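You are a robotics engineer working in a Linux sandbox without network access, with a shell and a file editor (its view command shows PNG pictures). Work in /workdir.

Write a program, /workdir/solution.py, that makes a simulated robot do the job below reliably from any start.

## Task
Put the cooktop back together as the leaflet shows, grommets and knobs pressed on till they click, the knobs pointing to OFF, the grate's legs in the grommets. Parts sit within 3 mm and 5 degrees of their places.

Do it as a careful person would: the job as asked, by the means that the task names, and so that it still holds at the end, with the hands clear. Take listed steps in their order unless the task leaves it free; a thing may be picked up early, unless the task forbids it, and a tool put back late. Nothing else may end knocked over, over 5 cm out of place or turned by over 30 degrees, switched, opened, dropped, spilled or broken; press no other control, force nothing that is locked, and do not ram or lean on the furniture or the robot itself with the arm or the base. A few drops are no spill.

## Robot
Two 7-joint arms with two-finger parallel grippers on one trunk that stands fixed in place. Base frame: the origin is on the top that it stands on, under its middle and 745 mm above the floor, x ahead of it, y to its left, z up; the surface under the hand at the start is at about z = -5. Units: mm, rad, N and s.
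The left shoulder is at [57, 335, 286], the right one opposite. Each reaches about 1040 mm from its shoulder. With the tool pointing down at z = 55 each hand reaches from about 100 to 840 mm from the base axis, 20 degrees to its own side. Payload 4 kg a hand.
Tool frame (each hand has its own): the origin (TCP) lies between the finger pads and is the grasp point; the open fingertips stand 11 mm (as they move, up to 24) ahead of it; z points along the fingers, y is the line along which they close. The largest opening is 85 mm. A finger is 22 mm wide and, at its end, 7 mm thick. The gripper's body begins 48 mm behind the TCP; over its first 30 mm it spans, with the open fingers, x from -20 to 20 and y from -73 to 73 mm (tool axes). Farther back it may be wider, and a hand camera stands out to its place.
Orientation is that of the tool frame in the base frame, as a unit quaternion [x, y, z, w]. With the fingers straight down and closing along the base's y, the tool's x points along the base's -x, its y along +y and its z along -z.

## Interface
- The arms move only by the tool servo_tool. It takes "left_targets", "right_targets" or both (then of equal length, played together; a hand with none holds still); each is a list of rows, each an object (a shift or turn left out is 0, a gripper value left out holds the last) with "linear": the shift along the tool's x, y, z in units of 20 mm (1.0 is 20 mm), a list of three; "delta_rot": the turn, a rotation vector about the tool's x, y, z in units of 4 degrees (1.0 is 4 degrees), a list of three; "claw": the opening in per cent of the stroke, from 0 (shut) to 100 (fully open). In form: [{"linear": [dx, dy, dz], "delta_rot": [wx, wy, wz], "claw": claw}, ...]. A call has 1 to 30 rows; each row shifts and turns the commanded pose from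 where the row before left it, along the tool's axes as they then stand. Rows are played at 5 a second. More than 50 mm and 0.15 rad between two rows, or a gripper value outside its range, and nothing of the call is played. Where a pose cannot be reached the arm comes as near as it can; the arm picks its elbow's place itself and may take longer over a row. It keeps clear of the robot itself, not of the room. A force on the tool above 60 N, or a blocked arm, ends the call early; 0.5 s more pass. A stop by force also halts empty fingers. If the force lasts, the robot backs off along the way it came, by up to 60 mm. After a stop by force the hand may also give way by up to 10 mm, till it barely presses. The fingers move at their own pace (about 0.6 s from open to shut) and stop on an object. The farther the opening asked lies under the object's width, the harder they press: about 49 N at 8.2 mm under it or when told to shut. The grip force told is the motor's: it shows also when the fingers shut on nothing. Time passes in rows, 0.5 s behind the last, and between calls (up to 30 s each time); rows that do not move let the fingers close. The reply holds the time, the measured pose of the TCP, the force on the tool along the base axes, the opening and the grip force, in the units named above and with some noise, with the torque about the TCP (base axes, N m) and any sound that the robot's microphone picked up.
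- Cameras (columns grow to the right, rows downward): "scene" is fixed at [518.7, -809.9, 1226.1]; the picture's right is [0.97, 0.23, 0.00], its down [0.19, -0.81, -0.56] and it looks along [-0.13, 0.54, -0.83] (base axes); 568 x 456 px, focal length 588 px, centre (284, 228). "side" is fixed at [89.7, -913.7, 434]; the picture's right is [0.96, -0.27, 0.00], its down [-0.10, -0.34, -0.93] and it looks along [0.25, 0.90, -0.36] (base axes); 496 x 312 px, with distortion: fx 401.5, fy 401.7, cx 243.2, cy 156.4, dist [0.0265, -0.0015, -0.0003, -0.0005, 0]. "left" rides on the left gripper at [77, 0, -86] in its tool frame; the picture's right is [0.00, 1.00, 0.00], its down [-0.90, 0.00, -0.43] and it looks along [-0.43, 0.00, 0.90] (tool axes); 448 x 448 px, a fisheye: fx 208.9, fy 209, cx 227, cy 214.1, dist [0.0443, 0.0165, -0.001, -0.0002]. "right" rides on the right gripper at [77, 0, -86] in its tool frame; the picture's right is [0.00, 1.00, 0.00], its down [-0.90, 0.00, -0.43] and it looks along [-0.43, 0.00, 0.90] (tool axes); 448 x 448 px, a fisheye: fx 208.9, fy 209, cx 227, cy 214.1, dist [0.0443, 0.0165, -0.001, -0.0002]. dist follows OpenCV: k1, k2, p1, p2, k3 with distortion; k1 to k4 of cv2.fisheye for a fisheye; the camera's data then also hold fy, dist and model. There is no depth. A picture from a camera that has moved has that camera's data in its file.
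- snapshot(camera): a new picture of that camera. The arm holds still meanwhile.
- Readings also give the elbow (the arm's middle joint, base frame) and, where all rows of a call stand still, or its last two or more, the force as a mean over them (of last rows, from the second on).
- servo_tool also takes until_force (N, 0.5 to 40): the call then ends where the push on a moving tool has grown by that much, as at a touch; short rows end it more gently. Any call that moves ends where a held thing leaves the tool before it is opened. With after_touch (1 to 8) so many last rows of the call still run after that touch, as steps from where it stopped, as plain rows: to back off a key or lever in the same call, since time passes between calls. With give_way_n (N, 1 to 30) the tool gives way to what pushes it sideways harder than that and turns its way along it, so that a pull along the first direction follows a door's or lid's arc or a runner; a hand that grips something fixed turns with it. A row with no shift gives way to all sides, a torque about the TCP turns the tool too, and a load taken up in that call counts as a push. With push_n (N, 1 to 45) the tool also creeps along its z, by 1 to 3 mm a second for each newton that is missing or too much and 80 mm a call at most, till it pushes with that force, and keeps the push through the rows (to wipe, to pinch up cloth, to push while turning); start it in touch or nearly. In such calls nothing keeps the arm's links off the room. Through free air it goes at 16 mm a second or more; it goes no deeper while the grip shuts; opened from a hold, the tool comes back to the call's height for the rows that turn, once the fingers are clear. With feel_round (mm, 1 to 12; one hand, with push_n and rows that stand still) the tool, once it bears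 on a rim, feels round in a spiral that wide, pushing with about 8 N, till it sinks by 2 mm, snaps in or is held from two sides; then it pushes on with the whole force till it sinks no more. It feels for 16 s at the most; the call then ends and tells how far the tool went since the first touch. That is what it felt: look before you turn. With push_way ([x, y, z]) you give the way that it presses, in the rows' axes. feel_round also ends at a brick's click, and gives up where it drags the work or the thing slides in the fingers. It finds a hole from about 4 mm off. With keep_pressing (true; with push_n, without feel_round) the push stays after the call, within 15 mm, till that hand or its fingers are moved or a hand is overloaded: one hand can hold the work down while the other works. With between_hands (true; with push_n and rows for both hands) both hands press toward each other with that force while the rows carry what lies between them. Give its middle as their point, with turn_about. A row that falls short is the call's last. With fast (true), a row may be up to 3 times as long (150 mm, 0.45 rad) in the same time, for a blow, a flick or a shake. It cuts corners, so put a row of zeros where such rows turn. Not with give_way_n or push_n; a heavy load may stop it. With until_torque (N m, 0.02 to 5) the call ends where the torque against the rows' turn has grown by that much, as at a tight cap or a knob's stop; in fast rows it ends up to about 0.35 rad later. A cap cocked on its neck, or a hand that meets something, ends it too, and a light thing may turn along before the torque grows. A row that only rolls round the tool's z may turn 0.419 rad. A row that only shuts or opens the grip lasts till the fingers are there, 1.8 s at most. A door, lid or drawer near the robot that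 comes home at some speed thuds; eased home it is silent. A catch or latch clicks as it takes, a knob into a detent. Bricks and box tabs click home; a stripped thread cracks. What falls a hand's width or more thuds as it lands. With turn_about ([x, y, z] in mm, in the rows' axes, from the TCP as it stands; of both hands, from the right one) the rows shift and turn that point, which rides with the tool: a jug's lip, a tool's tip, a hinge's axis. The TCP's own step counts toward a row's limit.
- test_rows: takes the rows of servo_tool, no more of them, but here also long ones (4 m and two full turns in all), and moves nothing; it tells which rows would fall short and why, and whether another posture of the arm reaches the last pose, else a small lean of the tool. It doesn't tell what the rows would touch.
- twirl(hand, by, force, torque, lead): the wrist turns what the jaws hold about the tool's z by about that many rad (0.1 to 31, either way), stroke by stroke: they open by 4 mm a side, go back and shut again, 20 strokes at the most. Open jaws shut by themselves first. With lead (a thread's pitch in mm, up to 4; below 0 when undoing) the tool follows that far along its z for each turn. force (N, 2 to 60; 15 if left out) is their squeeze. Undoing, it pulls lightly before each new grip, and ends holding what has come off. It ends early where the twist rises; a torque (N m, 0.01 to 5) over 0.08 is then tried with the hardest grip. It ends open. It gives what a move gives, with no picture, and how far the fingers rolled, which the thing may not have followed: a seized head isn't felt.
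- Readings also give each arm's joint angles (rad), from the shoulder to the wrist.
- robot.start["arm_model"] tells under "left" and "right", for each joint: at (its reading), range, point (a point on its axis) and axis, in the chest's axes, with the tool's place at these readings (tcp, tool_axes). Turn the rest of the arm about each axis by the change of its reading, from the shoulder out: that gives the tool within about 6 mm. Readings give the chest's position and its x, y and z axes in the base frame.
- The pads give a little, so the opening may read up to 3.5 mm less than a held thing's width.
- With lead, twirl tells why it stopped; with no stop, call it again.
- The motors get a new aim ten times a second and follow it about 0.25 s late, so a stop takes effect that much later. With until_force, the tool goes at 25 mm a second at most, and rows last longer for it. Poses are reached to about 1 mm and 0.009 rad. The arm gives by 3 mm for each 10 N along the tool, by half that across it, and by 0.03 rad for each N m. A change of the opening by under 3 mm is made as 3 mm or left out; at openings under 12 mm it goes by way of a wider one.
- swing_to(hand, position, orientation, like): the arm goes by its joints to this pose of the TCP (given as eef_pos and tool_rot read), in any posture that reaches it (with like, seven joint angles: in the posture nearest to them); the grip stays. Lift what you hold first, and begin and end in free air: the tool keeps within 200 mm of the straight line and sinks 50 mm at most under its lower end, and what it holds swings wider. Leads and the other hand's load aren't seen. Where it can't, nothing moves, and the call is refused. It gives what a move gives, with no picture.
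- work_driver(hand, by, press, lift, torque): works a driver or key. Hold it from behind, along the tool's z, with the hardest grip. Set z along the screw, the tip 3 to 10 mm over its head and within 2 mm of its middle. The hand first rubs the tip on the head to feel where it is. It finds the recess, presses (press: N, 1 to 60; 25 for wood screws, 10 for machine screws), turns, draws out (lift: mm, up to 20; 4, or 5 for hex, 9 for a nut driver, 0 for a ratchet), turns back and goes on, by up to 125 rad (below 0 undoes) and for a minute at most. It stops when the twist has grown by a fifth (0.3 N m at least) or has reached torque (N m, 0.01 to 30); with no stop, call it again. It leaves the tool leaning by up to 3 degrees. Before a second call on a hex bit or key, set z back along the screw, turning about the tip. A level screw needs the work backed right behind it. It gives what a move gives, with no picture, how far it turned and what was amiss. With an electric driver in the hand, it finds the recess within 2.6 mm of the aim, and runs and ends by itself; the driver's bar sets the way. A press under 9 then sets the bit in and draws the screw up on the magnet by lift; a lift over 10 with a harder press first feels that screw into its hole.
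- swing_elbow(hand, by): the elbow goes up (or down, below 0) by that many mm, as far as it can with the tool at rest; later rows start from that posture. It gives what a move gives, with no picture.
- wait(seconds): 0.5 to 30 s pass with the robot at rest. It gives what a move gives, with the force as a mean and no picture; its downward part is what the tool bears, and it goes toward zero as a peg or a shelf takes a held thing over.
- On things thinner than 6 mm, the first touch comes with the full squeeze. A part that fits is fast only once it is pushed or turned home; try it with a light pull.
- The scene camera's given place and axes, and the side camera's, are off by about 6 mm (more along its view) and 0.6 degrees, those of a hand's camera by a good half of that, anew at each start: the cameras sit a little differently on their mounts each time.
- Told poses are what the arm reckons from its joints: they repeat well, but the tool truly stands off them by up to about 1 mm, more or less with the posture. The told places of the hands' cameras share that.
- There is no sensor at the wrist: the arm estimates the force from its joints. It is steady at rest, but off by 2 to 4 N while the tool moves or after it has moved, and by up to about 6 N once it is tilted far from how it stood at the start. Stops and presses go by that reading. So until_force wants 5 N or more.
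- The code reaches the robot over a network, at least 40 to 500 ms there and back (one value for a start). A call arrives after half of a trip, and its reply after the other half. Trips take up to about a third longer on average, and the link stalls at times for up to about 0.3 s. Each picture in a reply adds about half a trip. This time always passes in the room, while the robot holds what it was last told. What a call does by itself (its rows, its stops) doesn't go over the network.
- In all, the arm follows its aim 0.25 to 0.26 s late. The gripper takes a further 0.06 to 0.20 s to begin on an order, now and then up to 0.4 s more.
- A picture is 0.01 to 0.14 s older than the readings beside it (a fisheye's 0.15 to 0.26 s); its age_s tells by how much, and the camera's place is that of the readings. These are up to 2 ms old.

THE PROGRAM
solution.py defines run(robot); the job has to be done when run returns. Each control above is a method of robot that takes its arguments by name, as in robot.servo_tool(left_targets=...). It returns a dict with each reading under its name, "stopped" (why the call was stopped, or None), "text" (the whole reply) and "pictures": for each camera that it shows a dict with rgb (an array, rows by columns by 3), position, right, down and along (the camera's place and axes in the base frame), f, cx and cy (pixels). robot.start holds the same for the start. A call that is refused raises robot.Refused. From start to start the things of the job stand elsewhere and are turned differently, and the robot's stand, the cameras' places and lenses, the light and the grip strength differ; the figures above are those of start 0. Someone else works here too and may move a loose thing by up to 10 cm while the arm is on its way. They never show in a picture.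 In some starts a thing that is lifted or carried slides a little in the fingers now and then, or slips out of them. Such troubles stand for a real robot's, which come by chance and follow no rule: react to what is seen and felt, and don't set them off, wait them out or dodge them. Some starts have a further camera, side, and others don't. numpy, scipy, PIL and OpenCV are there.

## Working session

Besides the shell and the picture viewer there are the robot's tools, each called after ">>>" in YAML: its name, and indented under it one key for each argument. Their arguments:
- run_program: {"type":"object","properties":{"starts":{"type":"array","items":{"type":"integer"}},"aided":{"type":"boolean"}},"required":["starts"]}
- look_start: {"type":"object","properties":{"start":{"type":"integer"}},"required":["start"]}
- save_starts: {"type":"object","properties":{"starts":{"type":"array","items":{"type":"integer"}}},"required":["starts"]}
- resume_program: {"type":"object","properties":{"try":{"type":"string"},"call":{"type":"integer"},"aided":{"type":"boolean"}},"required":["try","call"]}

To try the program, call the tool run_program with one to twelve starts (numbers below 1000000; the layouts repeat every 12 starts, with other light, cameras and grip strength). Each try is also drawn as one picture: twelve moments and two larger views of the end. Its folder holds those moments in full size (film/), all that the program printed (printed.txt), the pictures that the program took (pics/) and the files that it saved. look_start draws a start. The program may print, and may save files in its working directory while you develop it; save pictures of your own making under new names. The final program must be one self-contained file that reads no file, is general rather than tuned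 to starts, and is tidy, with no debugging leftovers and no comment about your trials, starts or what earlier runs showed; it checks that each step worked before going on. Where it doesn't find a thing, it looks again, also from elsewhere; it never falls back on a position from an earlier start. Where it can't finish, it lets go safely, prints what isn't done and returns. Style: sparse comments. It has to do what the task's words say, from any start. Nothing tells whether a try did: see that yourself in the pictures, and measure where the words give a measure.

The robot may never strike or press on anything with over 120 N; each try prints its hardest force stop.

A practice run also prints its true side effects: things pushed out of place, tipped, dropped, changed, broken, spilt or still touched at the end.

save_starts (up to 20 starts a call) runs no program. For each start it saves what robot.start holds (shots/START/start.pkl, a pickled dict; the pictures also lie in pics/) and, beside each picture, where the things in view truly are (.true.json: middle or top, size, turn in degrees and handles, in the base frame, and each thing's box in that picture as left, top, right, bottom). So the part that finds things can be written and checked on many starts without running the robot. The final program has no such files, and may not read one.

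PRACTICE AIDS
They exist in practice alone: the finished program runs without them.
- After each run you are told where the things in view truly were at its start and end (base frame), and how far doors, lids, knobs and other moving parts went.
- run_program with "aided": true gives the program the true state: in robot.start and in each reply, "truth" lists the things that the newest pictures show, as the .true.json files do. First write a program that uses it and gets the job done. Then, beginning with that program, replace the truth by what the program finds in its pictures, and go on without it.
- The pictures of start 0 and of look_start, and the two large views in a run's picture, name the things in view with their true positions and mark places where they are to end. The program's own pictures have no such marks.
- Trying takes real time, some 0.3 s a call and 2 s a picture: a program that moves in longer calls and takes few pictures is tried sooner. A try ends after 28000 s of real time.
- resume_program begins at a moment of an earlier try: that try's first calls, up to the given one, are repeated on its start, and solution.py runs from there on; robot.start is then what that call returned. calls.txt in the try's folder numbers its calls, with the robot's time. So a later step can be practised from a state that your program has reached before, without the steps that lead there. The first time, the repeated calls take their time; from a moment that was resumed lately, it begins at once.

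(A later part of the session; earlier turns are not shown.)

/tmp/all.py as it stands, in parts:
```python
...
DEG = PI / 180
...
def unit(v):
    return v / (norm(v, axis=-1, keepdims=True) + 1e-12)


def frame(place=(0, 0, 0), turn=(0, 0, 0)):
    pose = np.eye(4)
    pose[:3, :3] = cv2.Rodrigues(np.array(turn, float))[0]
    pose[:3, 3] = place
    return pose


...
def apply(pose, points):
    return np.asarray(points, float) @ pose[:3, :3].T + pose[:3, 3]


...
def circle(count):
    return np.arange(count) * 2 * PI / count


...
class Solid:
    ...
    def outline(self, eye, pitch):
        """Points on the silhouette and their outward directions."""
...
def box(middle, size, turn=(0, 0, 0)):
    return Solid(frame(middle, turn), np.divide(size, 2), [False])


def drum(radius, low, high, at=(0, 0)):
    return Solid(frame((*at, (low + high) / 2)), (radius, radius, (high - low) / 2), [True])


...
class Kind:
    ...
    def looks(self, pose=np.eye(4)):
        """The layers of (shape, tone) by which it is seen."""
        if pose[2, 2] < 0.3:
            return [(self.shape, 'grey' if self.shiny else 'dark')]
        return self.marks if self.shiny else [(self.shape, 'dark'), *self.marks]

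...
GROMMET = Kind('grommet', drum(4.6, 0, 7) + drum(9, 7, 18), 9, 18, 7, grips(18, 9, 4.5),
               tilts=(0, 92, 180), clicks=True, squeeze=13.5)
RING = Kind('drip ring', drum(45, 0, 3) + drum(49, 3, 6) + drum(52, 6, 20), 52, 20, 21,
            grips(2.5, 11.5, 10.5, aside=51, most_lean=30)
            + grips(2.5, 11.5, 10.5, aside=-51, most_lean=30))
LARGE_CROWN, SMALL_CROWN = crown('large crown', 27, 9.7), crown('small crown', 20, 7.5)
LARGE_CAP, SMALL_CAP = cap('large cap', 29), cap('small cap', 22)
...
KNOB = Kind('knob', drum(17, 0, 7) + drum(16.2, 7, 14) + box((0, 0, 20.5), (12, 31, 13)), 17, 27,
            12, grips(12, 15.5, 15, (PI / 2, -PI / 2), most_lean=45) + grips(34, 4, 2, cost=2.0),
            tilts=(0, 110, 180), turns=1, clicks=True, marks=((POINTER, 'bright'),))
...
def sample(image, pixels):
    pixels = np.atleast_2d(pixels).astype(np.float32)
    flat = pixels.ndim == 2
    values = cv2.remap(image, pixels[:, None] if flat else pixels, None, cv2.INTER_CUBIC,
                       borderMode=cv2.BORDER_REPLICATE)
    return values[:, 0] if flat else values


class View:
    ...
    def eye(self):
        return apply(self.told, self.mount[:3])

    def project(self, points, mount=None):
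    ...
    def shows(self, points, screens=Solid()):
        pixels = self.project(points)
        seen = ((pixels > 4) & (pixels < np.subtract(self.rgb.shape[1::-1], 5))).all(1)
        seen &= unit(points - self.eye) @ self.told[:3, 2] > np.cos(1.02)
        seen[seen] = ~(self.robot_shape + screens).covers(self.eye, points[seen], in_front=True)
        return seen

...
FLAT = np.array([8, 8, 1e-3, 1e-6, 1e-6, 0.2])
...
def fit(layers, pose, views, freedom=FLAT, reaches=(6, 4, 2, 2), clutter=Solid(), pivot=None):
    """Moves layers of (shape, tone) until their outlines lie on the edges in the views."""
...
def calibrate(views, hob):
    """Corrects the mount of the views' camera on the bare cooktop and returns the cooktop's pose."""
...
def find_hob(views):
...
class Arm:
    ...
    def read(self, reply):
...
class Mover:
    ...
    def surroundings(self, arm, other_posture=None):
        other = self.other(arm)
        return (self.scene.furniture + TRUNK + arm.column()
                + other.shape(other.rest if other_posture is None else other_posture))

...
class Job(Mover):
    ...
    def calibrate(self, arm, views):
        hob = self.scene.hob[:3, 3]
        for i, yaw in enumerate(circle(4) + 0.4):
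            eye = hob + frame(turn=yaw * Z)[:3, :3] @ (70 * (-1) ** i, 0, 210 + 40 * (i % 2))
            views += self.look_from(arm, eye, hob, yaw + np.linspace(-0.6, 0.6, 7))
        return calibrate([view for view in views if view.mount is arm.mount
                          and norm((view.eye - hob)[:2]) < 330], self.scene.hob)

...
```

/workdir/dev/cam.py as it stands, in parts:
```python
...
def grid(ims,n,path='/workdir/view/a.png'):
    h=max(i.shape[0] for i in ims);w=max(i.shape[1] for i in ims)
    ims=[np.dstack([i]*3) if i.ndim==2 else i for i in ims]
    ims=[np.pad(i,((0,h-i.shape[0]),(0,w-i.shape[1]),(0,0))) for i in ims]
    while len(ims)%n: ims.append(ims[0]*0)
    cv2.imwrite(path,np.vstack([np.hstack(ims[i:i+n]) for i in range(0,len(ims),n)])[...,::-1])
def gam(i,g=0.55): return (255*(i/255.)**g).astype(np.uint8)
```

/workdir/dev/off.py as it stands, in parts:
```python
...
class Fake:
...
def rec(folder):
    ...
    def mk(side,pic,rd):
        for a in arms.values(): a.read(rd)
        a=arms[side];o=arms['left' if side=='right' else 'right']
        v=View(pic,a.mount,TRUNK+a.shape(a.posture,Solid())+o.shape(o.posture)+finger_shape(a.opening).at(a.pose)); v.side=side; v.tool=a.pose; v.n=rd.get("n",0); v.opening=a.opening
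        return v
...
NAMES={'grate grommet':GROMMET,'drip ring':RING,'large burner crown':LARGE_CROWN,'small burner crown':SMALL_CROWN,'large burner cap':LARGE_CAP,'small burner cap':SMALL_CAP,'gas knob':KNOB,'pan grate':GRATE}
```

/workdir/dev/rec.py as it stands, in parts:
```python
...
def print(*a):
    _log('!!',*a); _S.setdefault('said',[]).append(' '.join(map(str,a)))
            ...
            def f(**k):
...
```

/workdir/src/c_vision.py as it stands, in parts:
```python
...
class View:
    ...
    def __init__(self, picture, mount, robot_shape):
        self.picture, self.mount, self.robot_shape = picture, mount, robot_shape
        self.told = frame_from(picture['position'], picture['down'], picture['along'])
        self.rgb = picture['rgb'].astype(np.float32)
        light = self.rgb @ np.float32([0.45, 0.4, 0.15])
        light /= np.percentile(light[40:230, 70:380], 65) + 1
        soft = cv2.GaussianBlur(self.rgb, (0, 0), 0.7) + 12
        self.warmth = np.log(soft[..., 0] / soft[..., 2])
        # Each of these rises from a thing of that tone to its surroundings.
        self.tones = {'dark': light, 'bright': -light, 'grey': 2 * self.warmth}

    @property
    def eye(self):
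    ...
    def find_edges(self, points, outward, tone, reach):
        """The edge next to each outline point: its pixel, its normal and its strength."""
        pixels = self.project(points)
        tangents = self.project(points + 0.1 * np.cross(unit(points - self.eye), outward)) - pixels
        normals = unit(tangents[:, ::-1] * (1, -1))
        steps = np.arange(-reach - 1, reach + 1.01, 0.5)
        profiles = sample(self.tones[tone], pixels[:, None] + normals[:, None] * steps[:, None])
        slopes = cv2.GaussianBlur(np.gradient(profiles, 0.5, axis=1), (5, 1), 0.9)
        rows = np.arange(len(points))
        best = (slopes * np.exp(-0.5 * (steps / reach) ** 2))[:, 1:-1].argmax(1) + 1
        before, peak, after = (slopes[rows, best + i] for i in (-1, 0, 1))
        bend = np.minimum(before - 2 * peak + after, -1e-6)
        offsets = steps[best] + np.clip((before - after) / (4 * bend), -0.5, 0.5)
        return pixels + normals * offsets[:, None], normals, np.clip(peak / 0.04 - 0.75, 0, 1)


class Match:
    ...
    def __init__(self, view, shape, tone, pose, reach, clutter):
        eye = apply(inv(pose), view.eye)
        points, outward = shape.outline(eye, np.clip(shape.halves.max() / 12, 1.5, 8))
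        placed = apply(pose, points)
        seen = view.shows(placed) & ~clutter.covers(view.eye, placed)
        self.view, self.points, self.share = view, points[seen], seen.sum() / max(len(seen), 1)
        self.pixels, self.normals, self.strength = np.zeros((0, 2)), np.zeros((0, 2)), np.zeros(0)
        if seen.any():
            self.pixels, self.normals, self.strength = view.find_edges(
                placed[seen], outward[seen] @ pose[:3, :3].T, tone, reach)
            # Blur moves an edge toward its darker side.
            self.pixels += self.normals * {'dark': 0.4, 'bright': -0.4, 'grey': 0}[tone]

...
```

```bash
cd /workdir && grep -v candidate runs/012_start12/log.txt | cut -c1-190
```

```text
  41    62 furniture [ 750. -570.] (array([510.8, -25.3]), '0.48') (array([394.5, 271.1]), '0.76')
  68   126 furniture [ 760. -560.] (array([513.8, -26.5]), '0.56') (array([397.1, 271.6]), '0.86')
  68   126 explored [ 2.4  1.8  0.5 -3.8  1.2 -0.6 -0.8  0. ] [-0.9  2.3 -2.2  1.4 -2.2  2.1 -0.4 -1. ] [306.9  27.6  -9. ] []
  68   126 ===== grommet [541.  250.2   0. ] left yaw -77 lean 0 -> yaw -87 lean 0 open 34 cost 0.5
  72   162 confirm fit 0.91/1.00 [-0.3 -0.   0. ] [ 0.   0.  -1.8] true[ 0.3 -0.2 -0. ] tilt 0/0
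  75   166 confirm fit 0.93/1.00 [ 0.1 -0.3  0. ] [ 0.   0.  -2.3] true[ 0.2  0.1 -0. ] tilt 0/0
  79   172 gripped w 15.7 g 6.6 F[ 0.1 -1.1  3.7]   true[ 0.1  0.3 -0.1] tilt 0/0
  83   176 held w 15.7 g 5.4 F[ 0.2  0.  -1.7]   fit 0.89/0.40 [-0.5  0.   0. ] [ 0. -0. -0.] true[-0.4  0.7  0.1] tilt 0/0
  86   180 held w 15.7 g 5.9 F[-1.  -1.   0.7]   fit 0.87/0.40 [-0.6 -0.   0. ] [ 0. -0.  0.] true[ 0.2  0.2 -0.5] tilt 0/0
  86   180 hob 0.99/0.25 [-0.55, -0.39, 0.14] 0.14
  92   189 touch w 17.6 g 14.9 F[-0.2  0.4  3.2]  stopped in row 10 (left hand): h 1.1 true[0.1 0.5 0.2] tilt 0/0
  98   200   >> servo_tool snap None
  98   200 pressed w 0.0 g 30.9 F[-3.8  2.2 25.5] snap  h -0.3 true[ 0.8  0.1 -0.2] tilt 0/0
 102   205 mounted w 0.0 g 31.8 F[-0.2  0.2 -1. ] snap  fit 0.95/1.00 [0.4 0.  0. ] [ 0.  -0.  -1.3] true[ 0.8  0.1 -0.2] tilt 0/0
 102   205 ===== grommet [442.9 232.    0. ] left yaw -92 lean 0 -> yaw -116 lean 0 open 34 cost 0.5
 106   210 confirm fit 0.92/1.00 [-0.4 -0.4  0. ] [ 0.  -0.  -1.6] true[ 0.5  0.4 -0. ] tilt 0/0
 109   214 confirm fit 0.92/1.00 [0.  0.2 0. ] [ 0.  -0.  -2.4] true[ 0.5  0.2 -0. ] tilt 0/0
 112   219 gripped w 15.7 g 5.0 F[-0.6  0.4  1.6] snap  true[ 0.3  0.8 -0.1] tilt 0/0
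 116   223 held w 15.7 g 5.4 F[ 0.1  0.4 -1.2] snap  fit 0.90/0.40 [-0.4  0.  -0. ] [-0. -0. -0.] true[ 0.5  0.9 -0.3] tilt 0/0
 119   228 held w 15.7 g 5.3 F[0.4 0.9 0.8] snap  fit 0.87/0.40 [-0.1  0.2  0. ] [-0. -0. -0.] true[0.3 0.5 0. ] tilt 0/0
 119   228 hob 0.98/0.43 [-0.41, 0.41, -0.29] 0.02
 121   233 touch w 17.3 g 15.0 F[-0.4 -1.1  2.1]  stopped in row 10 (left hand): h 1.3 true[0.4 0.2 0.2] tilt 0/0
 127   245   >> servo_tool snap None
 127   245 pressed w 0.0 g 30.9 F[-4.9  5.7 23.6] snap  h -0.0 true[0.5 0.1 0.1] tilt 0/0
 131   249 mounted w 0.0 g 33.3 F[-0.3  0.1 -0.4] snap  fit 0.96/1.00 [-0.2 -0.4  0. ] [ 0.  -0.  -1.3] true[0.5 0.1 0.1] tilt 0/0
 131   249 ===== grommet [138.7 135.6   0. ] right yaw -32 lean -0 -> yaw -86 lean 0 open 34 cost 1.6
 139   267 confirm fit 0.98/1.00 [ 0.  -0.1  0. ] [ 0.  -0.  -0.7] true[ 0.3 -0.5 -0. ] tilt 0/0
 142   270 confirm fit 0.98/1.00 [ 0.2 -0.3  0. ] [ 0.  -0.  -0.7] true[ 0.1 -0.2 -0. ] tilt 0/0
 145   275 gripped w 15.2 g 6.3 F[0.2 0.1 1.3]   true[ 0.2 -0.3  0.2] tilt 0/0
 149   280 held w 15.2 g 6.8 F[-0.7  0.   0.6]   fit 0.70/0.38 [0.6 0.1 0.1] [-0. -0. -0.] true[ 0.2 -0.3  0.4] tilt 0/0
 153   285 held w 15.2 g 6.6 F[0.9 0.3 1. ]   fit 0.80/0.38 [0.5 0.1 0.1] [-0. -0. -0.] true[ 0.4 -0.2  0.7] tilt 0/0
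 153   285 hob 0.90/0.27 [1.17, -0.02, 0.56] -0.16
 156   290 touch w 17.6 g 15.2 F[-1.7 -0.2  0.5]  stopped in row 7 (right hand): h 6.4 true[0.7 0.6 0.8] tilt 0/0
 157   296   >> servo_tool None stopped in row 6 (right hand): it sank and bears again, or is held from two sides; the commanded pose is now the measured one
 157   296 felt w 16.8 g 12.8 F[-1.2 -0.1  1. ]  stopped in row 6 (right hand): h 0.8 true[1.  0.6 0.2] tilt 0/1
 163   308 pressed w 0.0 g 30.6 F[-3.3 -7.5 24.3]   h 0.8 true[-0.2 -0.   0.6] tilt 1/0
 164   311   >> servo_tool snap None
 164   311 pressed w 0.0 g 30.8 F[ -6.2 -15.6  46.9] snap  h -0.2 true[-0.2 -0.  -0.4] tilt 0/0
 168   315 mounted w 0.0 g 32.6 F[-0.1 -0.7 -0.3] snap  fit 0.99/1.00 [ 0.1  0.  -0. ] [-0.  -0.   0.2] true[-0.2 -0.  -0.4] tilt 0/0
 168   315 !! Trying the grommet again: the hands cannot get at it
 168   315 !! Trying the grommet again: the hands cannot get at it
 168   315 !! Trying the grommet again: the hands cannot get at it
 168   315 !! Trying the grommet again: the hands cannot get at it
 168   315 ===== drip ring [ 405.8 -375.1    1. ] right yaw -158 lean -0 -> yaw -102 lean 0 open 18.5 cost 0.5
 173   325 confirm fit 0.59/0.92 [ 0.7 -0.5  0. ] [ -0.    0.  -18.4] true[-0.5 -0.4 -0. ] tilt 0/0
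 182   338 !! Trying the drip ring again: it did not lie as expected
 182   338 ===== drip ring [ 406.  -376.3    1.4] right yaw -162 lean 0 -> yaw -102 lean 0 open 18.5 cost 0.5
 186   343 confirm fit 0.64/0.90 [1.3 0.7 0. ] [  0.    0.  -17.7] true[-1.3 -0.4 -0.4] tilt 0/0
 189   347 confirm fit 0.59/0.77 [ 0.3 -1.1  0. ] [  0.    0.  -11.4] true[-1.6  0.7 -0.4] tilt 0/0
 198   360 !! Trying the drip ring again: it did not lie as expected
 198   360 ===== drip ring [ 405.8 -376.3    1.4] right yaw 179 lean 0 -> yaw -117 lean 0 open 18.5 cost 0.6
 202   366 confirm fit 0.65/0.92 [1.7 0.7 0. ] [  0.    0.  -15.8] true[-1.6 -0.4 -0.4] tilt 0/0
 205   370 confirm fit 0.67/0.79 [-0.4 -1.7  0. ] [ 0.   0.  -9.5] true[-1.2  1.4 -0.4] tilt 0/0
 208   375 gripped w 1.9 g 34.4 F[-1.2  0.1  0.4] snap  true[-0.9 -0.   0.5] tilt 0/0
 212   380 held w 1.9 g 34.7 F[-0.6 -0.4 -0.4] snap  fit 0.90/0.56 [ 0.7  0.8 -1.4] [-1.3  2.1  0.3] true[-1.1  0.1  0.9] tilt 0/0
 216   387 held w 1.9 g 34.3 F[-0.5 -1.2 -1.3] snap  fit 0.61/0.55 [-0.5  0.  -0.3] [-0.  -2.5 -0.1] true[-1.8 -1.4  2. ] tilt 2/0
 216   387 hob 0.91/0.31 [-0.16, -0.06, 0.14] -0.01
 218   393 touch w 1.9 g 34.4 F[0.7 1.3 1.4]  stopped in row 18 (right hand) h 3.3 true[-0.5 -1.   2.4] tilt 1/0
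 219   410 felt w 1.9 g 34.7 F[6.1 6.5 6.6]   h 3.2 true[-0.3 -1.6  1.3] tilt 2/1
 224   417 mounted w 12.0 g 0.1 F[ 0.1 -0.4 -0.5]   fit 0.48/0.90 [2.4 1.6 0. ] [ -0.    0.  -15.2] true[-0.7 -0.5 -0.1] tilt 0/0
 224   417 ===== drip ring [ 237.6 -351.     1. ] right yaw -175 lean -15 -> yaw -117 lean -15 open 18.5 cost 0.9
 228   423 confirm fit 0.58/1.00 [-0.1 -0.   0. ] [ -0.    0.  -19.9] true[-0.5 -1.  -0. ] tilt 0/0
 238   443 !! Trying the drip ring again: it did not lie as expected
 238   443 ===== drip ring [ 237.2 -351.7    1.6] right yaw -33 lean 15 -> yaw -42 lean 15 open 18.5 cost 1.1
 242   449 confirm fit 0.76/0.81 [-0.7  0.6  0. ] [ -0.   0. -13.] true[ 0.5 -0.9 -0.6] tilt 0/0
 245   453 confirm fit 0.72/0.76 [ 0.1 -0.2  0. ] [-0.   0.  -9.7] true[ 0.5 -0.7 -0.6] tilt 0/0
 248   459 gripped w 3.2 g 35.8 F[-0.6 -0.3  0.8]   true[ 1.4 -1.2 -1.1] tilt 2/0
 252   463 held w 3.2 g 35.2 F[-0.7  1.  -1.4]   fit 0.79/0.65 [ 2.8  0.1 -3.6] [ 1.2 -1.   0.2] true[ 1.1 -1.  -1.7] tilt 3/0
 256   469 held w 3.2 g 36.3 F[ 0.6 -0.1 -0.6]   fit 0.75/0.64 [ 0.1 -0.5  0.3] [-0.6 -0.7 -0.2] true[-1.5 -0.7  2.5] tilt 2/0
 256   469 hob 0.86/0.33 [0.4, 0.41, 0.37] 0.03
 258   475 touch w 3.2 g 35.9 F[-0.7 -0.5  0.5]  stopped in row 19 (right hand) h 3.4 true[-1.2 -0.4  0.5] tilt 3/0
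 259   493 felt w 3.2 g 35.4 F[-5.3  0.5  8.2]   h 2.9 true[-1.1 -0.6  0. ] tilt 4/0
 264   499 mounted w 12.0 g 0.1 F[-0.9  0.2  0.6]   fit 0.71/0.76 [0.4 2.9 0. ] [-0.   0.  -9.8] true[ 1.6  0.8 -0.5] tilt 0/0
 264   499 !! Trying the large crown again: the hands cannot get at it
 264   499 !! Trying the large crown again: the hands cannot get at it
 264   499 !! Trying the large crown again: the hands cannot get at it
 264   499 !! Trying the large crown again: the hands cannot get at it
 264   499 ===== small crown [ 122. -221.    4.] left yaw -154 lean -0 -> yaw -116 lean 0 open 56 cost 1.9
 272   518 confirm fit 0.92/1.00 [-0.8  0.5 -0. ] [-0.  -0.   4.7] true[ 0.8 -0.5 -0. ] tilt 0/0
 275   522 confirm fit 0.62/1.00 [-0.4 -0.2 -0. ] [ 0.  -0.  12.2] true[ 1.2 -0.2 -0. ] tilt 0/0
 278   528 gripped w 40.0 g 40.3 F[ 0.6 -0.1  1.5] snap  true[-0.1  0.4  0.3] tilt 0/0
 282   532 held w 40.0 g 40.1 F[ 0.4 -1.2 -1.3] snap  fit 0.50/0.83 [-0.1  0.2  0.4] [-0.  0. -0.] true[0.1 0.3 0.6] tilt 0/0
 285   536 held w 40.0 g 40.1 F[-0.7 -0.3 -0.1] snap  fit 0.60/0.83 [ 0.3 -0.1  0.1] [-0.  0.  0.] true[ 0.7 -0.1  0.6] tilt 0/0
 285   536 hob 0.92/0.29 [-0.44, -0.2, -0.11] 0.08
 290   545 touch w 40.0 g 40.5 F[-1.7  0.3  1.3]  stopped in row 13 (left hand): h -0.2 true[1.  0.9 0.6] tilt 0/0
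 295   550 mounted w 49.6 g 0.1 F[-1.1 -1.2 -2.3]   fit 0.00/0.00 [0. 0. 0.] [-0. -0. -0.] true[ 0.  -0.  -0.8] tilt 0/0
 295   550 ===== large cap [ 380.9 -229.5   -2. ] left yaw -117 lean -0 -> yaw -101 lean 0 open 74 cost 0.4
 299   556 confirm fit 0.86/1.00 [-0.3 -0.7  0. ] [-0.   0.  -5.4] true[ 0.4  0.2 -0. ] tilt 0/0
 302   560 confirm fit 0.77/1.00 [0.  0.3 0. ] [-0.   0.  -6.1] true[ 0.3 -0.2 -0. ] tilt 0/0
 310   571 gripped w 57.6 g 40.7 F[-0.6 -0.2  0.6]   true[-0.1  0.6  0.7] tilt 0/0
 314   575 held w 57.6 g 40.1 F[-0.1 -0.3 -2.7]   fit 0.83/0.90 [-0.1  0.  -0.1] [ 0. -0.  0.] true[0.3 0.4 0.7] tilt 0/0
 318   582 held w 57.6 g 40.9 F[ 0.  -1.5 -1.2]   fit 0.62/0.92 [ 0.5 -0.1 -0. ] [ 0. -0. -0.] true[0.5 0.8 0.3] tilt 0/0
 318   582 hob 0.96/0.29 [0.02, 0.25, -0.2] -0.01
 320   587 touch w 57.6 g 40.6 F[-0.9 -0.4 -0.2]   h -2.7 true[0.2 0.2 0.9] tilt 0/0
 325   592 mounted w 67.2 g 0.0 F[ 0.  -0.6 -1.9]   fit 0.00/0.00 [0. 0. 0.] [-0. -0. -0.] true[ 2.7 -0.9 -8.6] tilt 0/0
 325   592 ===== small cap [ 622.9 -293.8   -2. ] right yaw 101 lean -15 -> yaw -71 lean -15 open 60 cost 2.4
 332   612 confirm fit 0.96/0.71 [ 0.7 -0.4  0. ] [ 0.   0.  -0.5] true[ 0.4  0.2 -0. ] tilt 0/0
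 335   615 confirm fit 0.90/0.47 [0.4 0.4 0. ] [ 0.   0.  -0.4] true[-0.  -0.2 -0. ] tilt 0/0
 338   621 gripped w 43.5 g 40.8 F[0.2 0.4 1.6]   true[ 0.3 -0.4  0.4] tilt 0/0
 342   626 held w 43.5 g 40.8 F[-0.8  0.2  0.3]   fit 0.57/0.83 [ 0.  -0.2 -0.1] [ 0. -0. -0.] true[ 0.2 -0.1  0.3] tilt 0/0
 347   637 held w 43.5 g 40.8 F[0.1 1.3 0.3]   fit 0.54/0.87 [ 0.  -0.2  0. ] [ 0. -0. -0.] true[ 0.1 -0.3  0.6] tilt 0/0
 347   637 hob 0.91/0.21 [0.81, -0.21, -0.22] -0.08
 350   642 touch w 43.5 g 40.7 F[-0.7  1.1  2.2]  stopped in row 9 (right hand): h -0.1 true[-0.3  0.4  0.4] tilt 0/0
 355   648 mounted w 53.1 g 0.1 F[-1.2  1.8  0.3]   fit 0.00/0.00 [0. 0. 0.] [-0. -0.  0.] true[ 0.3 -0.1 -0.4] tilt 0/0
 355   648 ===== grate [378.7 489.9  13.5] left yaw -78 lean -0 -> yaw -87 lean 0 open 22 cost 1.4
 362   662 confirm fit 0.90/0.67 [ 0.  -0.6  0. ] [0. 0. 0.] true[ 0.3  0.7 -0.5] tilt 0/0 yaw -0.1
 365   666 confirm fit 0.85/0.57 [0.1 0.1 0. ] [ 0.  0. -0.] true[ 0.2  0.6 -0.5] tilt 0/0 yaw -0.1
 368   671 gripped w 5.6 g 39.2 F[-0.1 -0.7  3. ]   true[0.6 0.3 0.5] tilt 0/0 yaw -0.1
 372   675 held w 5.6 g 39.9 F[-0.2 -1.2 -4.4]   fit 0.85/0.40 [ 0.2 -0.  -0.4] [ 0.2  0.1 -0. ] true[0.5 0.6 0. ] tilt 0/0 yaw -0.1
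 378   686 held w 5.6 g 39.2 F[-1.2  0.  -3.4]   fit 0.77/0.40 [ 0.3 -0.2 -0.3] [0.1 0.1 0.1] true[-0.2  0.5 -0.4] tilt 0/0 yaw -0.5
 378   686 hob 0.95/0.16 [-0.83, 0.16, 0.16] 0.07
 385   696 touch w 5.6 g 39.8 F[-1.9  0.6  3.2]   h -0.0 true[-0.1  0.2  1.1] tilt 0/0 yaw -0.4
 390   702 mounted w 14.7 g 0.0 F[-0.7  0.5 -1.2]   fit 0.89/0.43 [ 0.1 -0.2 -0. ] [-0.  -0.  -0.1] true[ 0.3 -0.1 -0.1] tilt 0/0 yaw -0.6
 390   702 ===== knob [222.6 296.7   4.5] right yaw -71 lean 0 -> yaw -176 lean 0 open 28 cost 1.7
 398   718 confirm fit 0.76/1.00 [0.  0.5 0. ] [ 0.   0.  -1.1] true[ 0.4 -0.2 -0.5] tilt 0/0 yaw 0.7
 401   721 confirm fit 0.68/1.00 [-0.1 -0.2  0. ] [0.  0.  0.5] true[ 0.5 -0.  -0.5] tilt 0/0 yaw 0.3
 404   727 gripped w 12.0 g 40.5 F[-1.4 -0.6  2.5]   true[-0.3  0.4  1. ] tilt 0/0 yaw -0.6
 408   731 held w 12.0 g 40.3 F[ 0.   0.  -0.5]   fit 0.69/0.50 [ 1.4 -0.1 -0.1] [0. 0. 0.] true[0.3 0.6 0.7] tilt 0/0 yaw -0.6
 413   742 held w 12.0 g 40.7 F[-0.9  0.   1.5]   fit 0.71/0.48 [ 1.3 -0.  -0.2] [-0.  0. -0.] true[0.4 0.2 1.1] tilt 0/0 yaw 0.6
 413   742 hob 0.99/0.07 [0.42, -0.08, 0.02] 0.02
 417   750 touch w 12.0 g 41.3 F[-1.  -0.1  2.1]  stopped in row 13 (right hand) h 1.0 true[-0.1  0.2  0.1] tilt 0/0 yaw 0.6
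 418   752   >> servo_tool snap None
 418   752 pushed w 12.0 g 40.8 F[ -5.2 -12.9  44.3] snap  h -0.1 true[-0. -0.  1.] tilt 0/0 yaw 0.6
 423   758 mounted w 20.8 g 0.0 F[-1.3  0.3  0.7] snap  fit 0.75/1.00 [0.4 0.5 0. ] [-0. -0. -0.] true[-0.4  0.2 -1.1] tilt 0/0 yaw 0.4
 423   758 ===== knob [133.4 247.2   4.5] right yaw 108 lean -15 -> yaw 4 lean -15 open 28 cost 1.7
 427   766 confirm fit 0.82/1.00 [ 0.3 -0.7  0. ] [-0.  -0.  -0.7] true[-0.8  0.5 -0.5] tilt 0/0 yaw 0.0
 430   770 confirm fit 0.76/1.00 [-0.1  0.2  0. ] [ 0.   0.  -0.5] true[-0.6  0.2 -0.5] tilt 0/0 yaw 0.6
 433   775 gripped w 12.0 g 40.6 F[-0.5  0.2  0.3] snap  true[-0.4  0.5  0. ] tilt 0/0 yaw -0.2
 437   780 held w 12.0 g 41.4 F[-1.3 -0.4  0.6] snap  fit 0.72/0.54 [ 0.4 -0.3 -0.2] [ 0.  0. -0.] true[ 0.2 -0.1  0.5] tilt 0/0 yaw -0.2
 442   796 held w 12.0 g 40.6 F[-0.9  0.4  1. ] snap  fit 0.74/0.52 [ 0.5 -0.1 -0.3] [0. 0. 0.] true[-0.6 -0.2  0.2] tilt 0/0 yaw -0.3
 442   796 hob 0.78/0.18 [-0.15, 0.05, 0.1] 0.02
 444   801 touch w 12.0 g 40.7 F[0.  0.2 2.8]  stopped in row 13 (right hand) h 0.6 true[-0.6  0.1 -0. ] tilt 0/0 yaw -0.5
 445   804   >> servo_tool snap None
 445   804 pushed w 12.0 g 40.8 F[-4.1 -6.5 43.7] snap  h -0.8 true[-1.  -0.5  0.7] tilt 0/1 yaw -0.3
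 450   810 mounted w 20.8 g 0.1 F[-1.5  1.   1.2] snap  fit 0.83/1.00 [-1.6 -0.2  0. ] [-0.   0.  -0.2] true[ 0.1 -0.2 -1.2] tilt 0/0 yaw -0.6
```

```bash
cd /workdir/dev && cat >> off.py <<'E'
def calibrated(folder):
    arms,first,views=rec(folder); hob=find_hob(first); H=[]
    for a in arms.values():
        H.append(calibrate([v for v in first+views if v.n<=70 and v.side==a.side and norm(v.eye[:2]-hob[:2,3])<330],hob))
    return arms,{v.n:v for v in views},H[0]
def crop(v,c,size,layers=(),pose=None,px=330,g=.6):
    d=unit(np.array(c,float)-v.eye);u=unit(np.cross(v.told[:3,1],d));w=np.cross(d,u)
    a=(np.arange(px)+.5)/px*size-size/2
    im=gam(np.clip(sample(v.rgb,v.project(c+a[None,:,None]*u+a[:,None,None]*w)),0,255),g).copy()
    for sh,tone in layers:
        P=apply(pose,sh.outline(apply(inv(pose),v.eye),size/40)[0]);ok=v.shows(P)
        R=P-v.eye;R=R/(R@d)[:,None]*norm(c-v.eye)
        for r,o in zip(R,ok): cv2.circle(im,(int((r@u/size+.5)*px),int((r@w/size+.5)*px)),1,(0,255,0) if o else (255,0,0),-1)
    return im
E
cat > t.py <<'E'
from off import *
arms,V,hob=calibrated('012_start12');z=hob[2,3]-45
print(list(V))
P=frame((406,-376,z))
ims=[crop(V[n],P[:3,3]+10*Z,135,RING.looks(),P,440) for n in V if 173<=n<=205][:8]
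grid(ims,4)
E
python t.py
```

```text
[3, 6, 10, 13, 16, 19, 22, 26, 31, 34, 37, 41, 44, 47, 50, 53, 59, 62, 65, 68, 72, 75, 83, 86, 102, 106, 109, 116, 119, 131, 139, 142, 149, 153, 168, 173, 176, 179, 182, 186, 189, 192, 195, 198, 202, 205, 212, 216, 224, 228, 232, 235, 238, 242, 245, 252, 256, 264, 272, 275, 282, 285, 295, 299, 302, 314, 318, 325, 332, 335, 342, 347, 355, 362, 365, 372, 378, 390, 398, 401, 408, 413, 423, 427, 430, 437, 442, 450]
```

View /workdir/view/a.png

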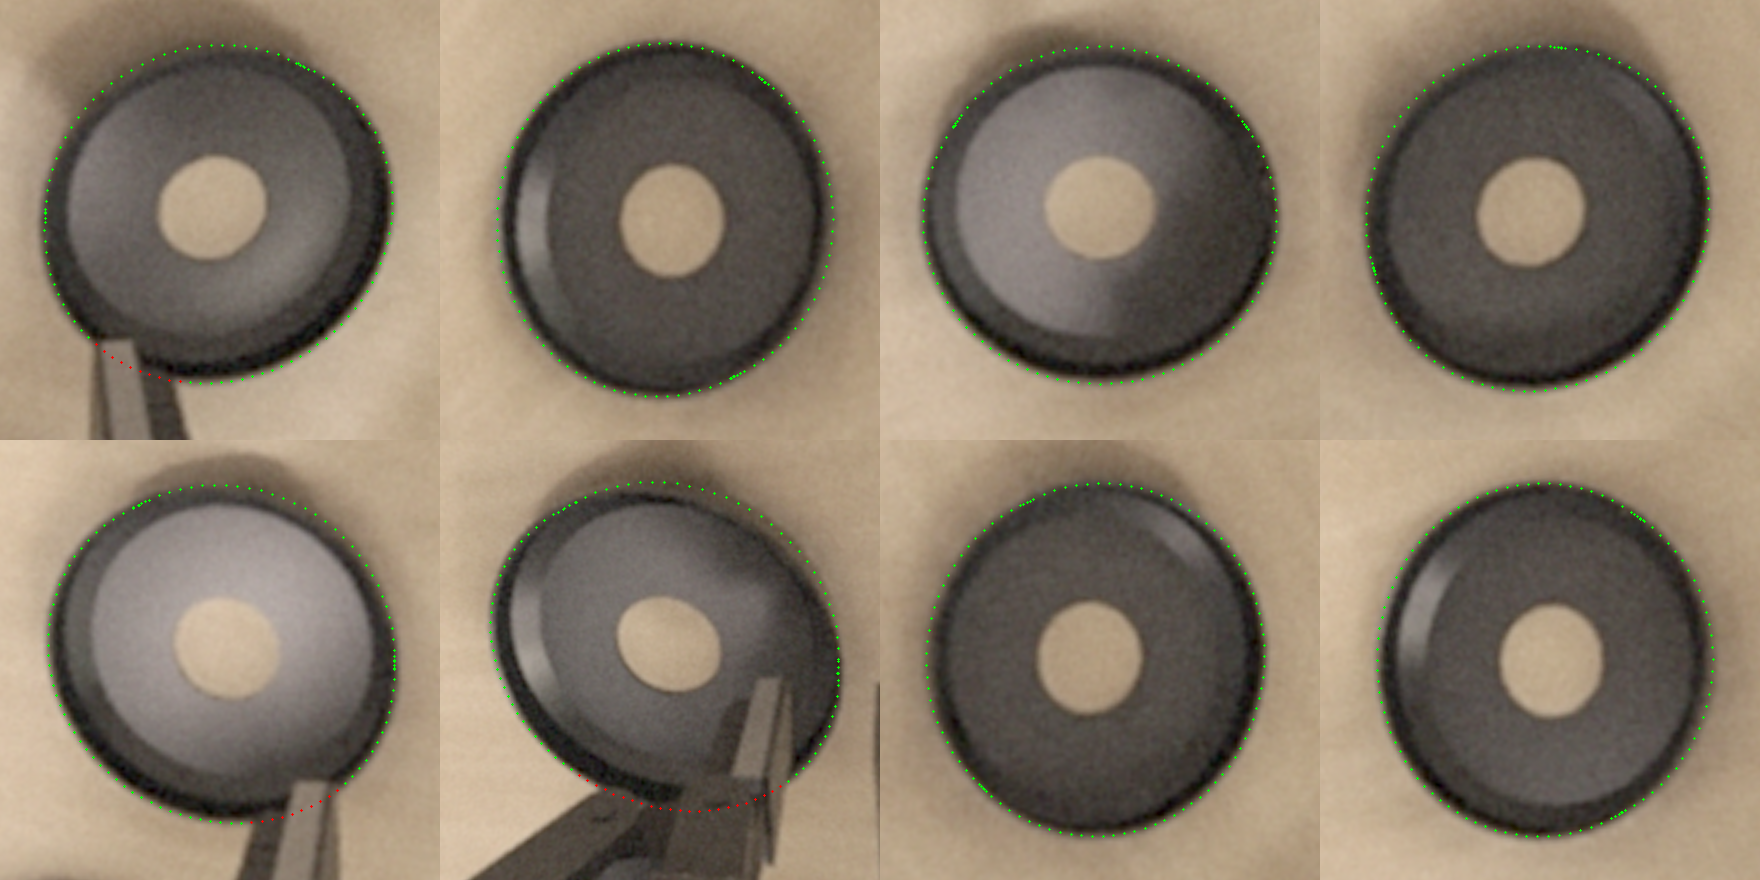

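```bash
cd /workdir/dev && cat > t.py <<'E'
from off import *
from scipy.optimize import minimize
arms,V,hob=calibrated('012_start12');z=hob[2,3]-45
R=np.array([8,8,1e-3,1e-6,1e-6,1e-6])
def opt(name,mk,x0,sets):
    x=np.array(x0,float)
    def sc(x): return np.mean([fit(mk(x),P,[V[n] for n in ns],R if name!='knob' else FLAT,(3,2)).score for P,ns in sets])
    b=b0=sc(x)
    for st in (2,1,1,.5,.5,.25):
        for i in range(len(x)):
            for s in(-st,st):
                y=x.copy();y[i]+=s;c=sc(y)
                if c>b+.001:b,x=c,y
    print(name,round(b0,2),round(b,2),x)
opt('ring',lambda x:[(drum(x[0],0,4)+drum(x[1],x[2],x[3]),'dark'),(drum(x[4],x[5],x[5]),'bright')],[42,52,10,20,16,1],[(frame((406,-376,z)),[173,176,186,189,205]),(frame((237,-352,z)),[228,232,242,245])])
opt('cap',lambda x:[(drum(21,0,6)+drum(x[0],x[1],x[2])+drum(x[3],10,13),'dark')],[29,6,12,20],[(frame((381,-230,z)),[299,302,189,205,186])])
opt('crown',lambda x:[(drum(x[0],x[1],x[1]),'grey'),(drum(x[2],x[3],x[3]),'dark')],[20.5,26,16.2,26],[(frame((122,-221,z)),[272,275,228,242])])
opt('knob',lambda x:[(drum(x[0],0,x[5])+drum(x[1],4,x[2])+box((0,0,20.5),(12,x[3],13)),'dark'),(box((0,x[6],27),(x[4],x[7],0)),'bright')],[17,16.2,14,31,3.6,7,10,13],[(frame((223,297,z),19*DEG*Z),[398,401,427,430]),(frame((133,247,z),17*DEG*Z),[398,401,427,430])])
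ims=[]
for n in (398,401,427,430): P=fit(KNOB.looks(),frame((223,297,z),19*DEG*Z) if n<410 else frame((133,247,z),17*DEG*Z),[V[n]]).pose; ims.append(crop(V[n],P[:3,3]+14*Z,60,KNOB.looks(),P))
for n in (272,275): P=frame((122,-221,z)); ims.append(crop(V[n],P[:3,3]+14*Z,70,SMALL_CROWN.looks(),P))
for n,k in ((282,SMALL_CROWN),(285,SMALL_CROWN),(83,GROMMET),(153,GROMMET),(342,SMALL_CAP),(347,SMALL_CAP),(408,KNOB),(413,KNOB),(216,RING)):
    t=min([t for t in V[n].truth if NAMES.get(t['name']) is k],key=lambda t:norm(t['centre']-V[n].tool[:3,3]));P=frame(np.array(t['centre'])-k.height/2*Z,t['yaw']*DEG*Z)
    ims.append(crop(V[n],np.array(t['centre']),max(70,k.radius*3),k.looks(),P))
grid(ims,5)
E
python t.py
```

```text
ring 0.65 0.88 [42.   53.    6.75 19.75 16.75  1.  ]
cap 0.83 0.85 [29.    5.25 12.5  20.  ]
crown 0.68 0.76 [20.25 24.5  16.2  24.  ]
knob 0.55 0.68 [17.75 15.2  16.   31.    3.1  10.25  8.75 14.  ]
```

View /workdir/view/a.png

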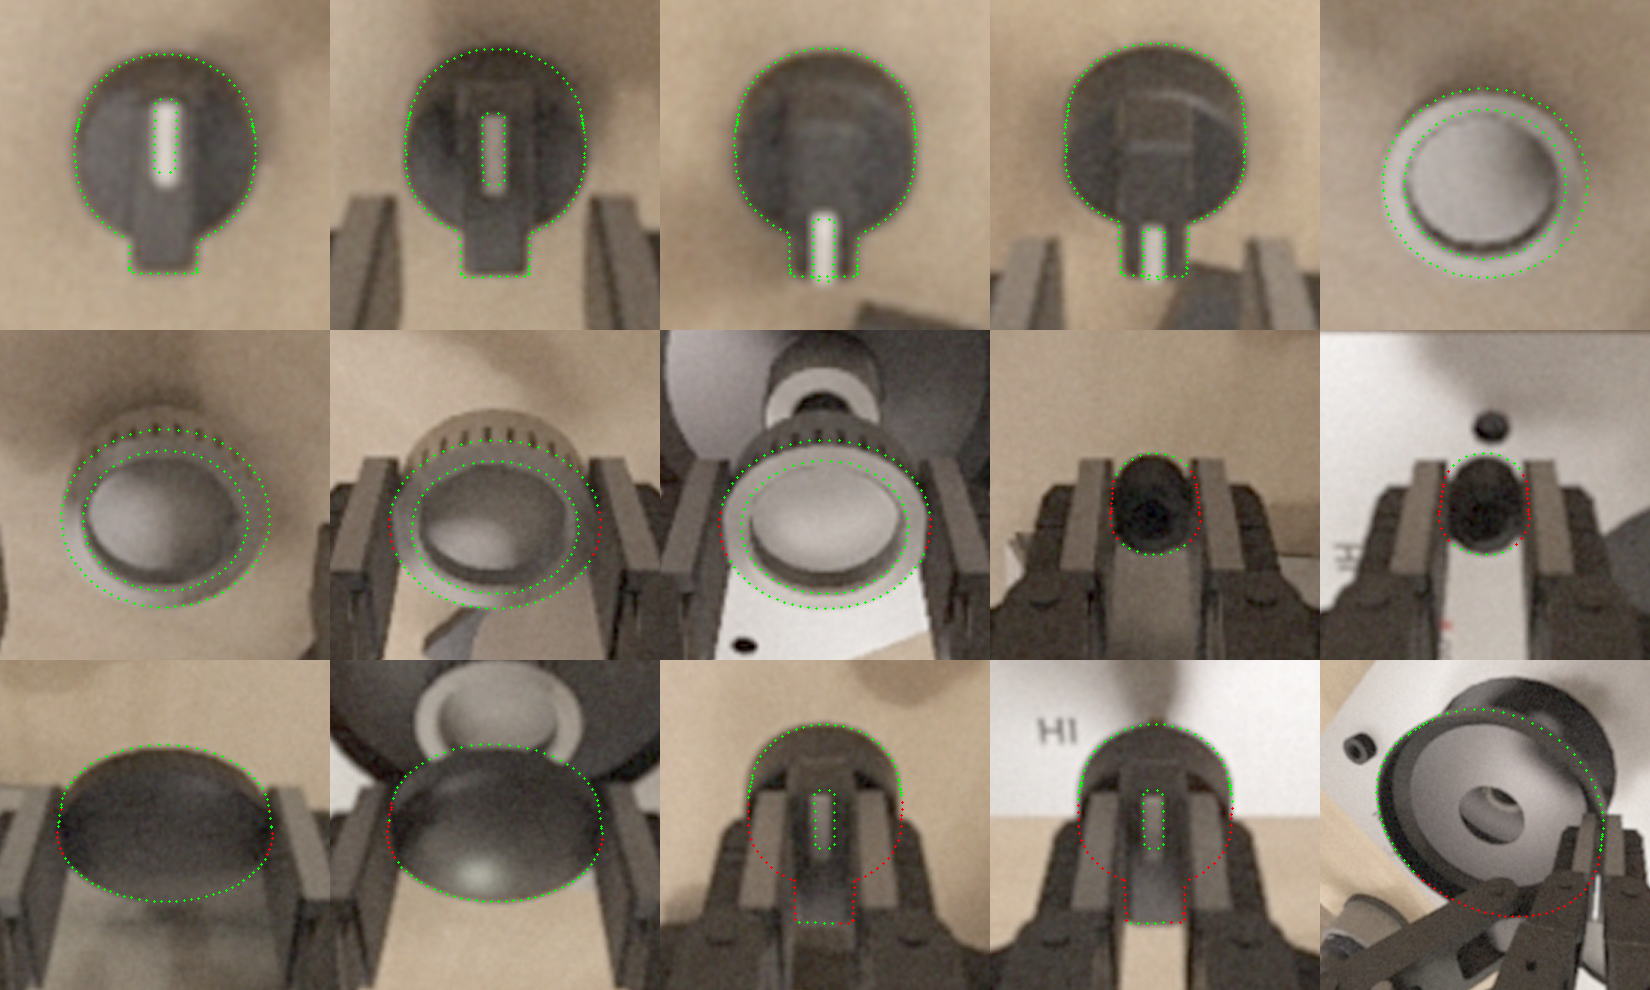

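```bash
cd /workdir && python - <<'E'
s=open('src/c_vision.py').read()
s=s.replace("""        # Each of these rises from a thing of that tone to its surroundings.
        self.tones = {'dark': light, 'bright': -light, 'grey': 2 * self.warmth}
""","""        # Each of these rises from a thing of that tone to its surroundings.
        self.tones = {'dark': light, 'bright': -light, 'grey': 2 * warmth}
        self.tones['any'] = np.dstack([light, 1.2 * warmth])
""").replace("self.warmth = np.log","warmth = np.log")
s=s.replace("""        rows = np.arange(len(points))
""","""        slopes = norm(slopes, axis=2) if tone == 'any' else slopes
        rows = np.arange(len(points))
""").replace("{'dark': 0.4, 'bright': -0.4, 'grey': 0}[tone]","{'dark': 0.4, 'bright': -0.4}.get(tone, 0)")
open('src/c_vision.py','w').write(s)
E
cd dev; cat > t.py <<'E'
from off import *
arms,V,hob=calibrated('012_start12');z=hob[2,3]-45
R=np.array([8,8,1e-3,1e-6,1e-6,1e-6])
def opt(name,mk,x0,sets):
    x=np.array(x0+[0,0]*len(sets),float);k=len(x0)
    def sc(x): return np.mean([fit(mk(x),frame((*x[k+2*i:k+2*i+2],0))@P,[V[n] for n in ns],reaches=()).score for i,(P,ns) in enumerate(sets)])
    b=b0=sc(x)
    for st in (2,1,1,.5,.5,.25,1,.5,.25,.25):
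        for i in range(len(x)):
            for s in(-st,st):
                y=x.copy();y[i]+=s;c=sc(y)
                if c>b+.001:b,x=c,y
    print(name,round(b0,2),round(b,2),x)
    for i,(P,ns) in enumerate(sets):
        for n in ns: f=fit(mk(x),P@frame((2,-2,0)),[V[n]],R,(5,3,2));print('   ',n,round(f.score,2),f.pose[:2,3]-P[:2,3],end='')
    print()
opt('ring',lambda x:[(drum(x[0],0,4)+drum(x[1],x[2],x[3]),'dark'),(drum(x[4],x[5],x[5]),'bright')],[42,52,12,20,16,1],[(frame((406,-376,z)),[173,176,186,189,202,205]),(frame((237,-352,z)),[228,232,242,245])])
opt('crown',lambda x:[(drum(x[0],x[1],x[1]),'any'),(drum(x[2],x[3],x[3]),'any'),(drum(x[0],x[4],x[1]),'any')],[20,26,15.3,26,11],[(frame((122,-221,z)),[272,275,242]),])
E
python t.py
```

```text
ring 0.63 0.89 [42.   53.5   8.   18.5  16.75  0.5   0.    0.    0.5   0.  ]
    173 0.89 [-0.04  0.18]    176 0.93 [ 0.15 -0.07]    186 0.87 [0.15 0.08]    189 0.83 [-0.09  0.19]    202 0.92 [0.44 0.49]    205 0.85 [0.02 0.09]    228 0.89 [0.22 0.33]    232 0.96 [0.58 0.29]    242 0.97 [0.45 0.02]    245 0.92 [ 0.45 -0.16]
crown 0.65 0.76 [20.   25.5  15.55 24.5  10.75 -1.    0.  ]
    272 0.42 [3.47 1.01]    275 0.37 [ 2.66 -2.13]    242 0.51 [ 4.46 -2.97]
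```

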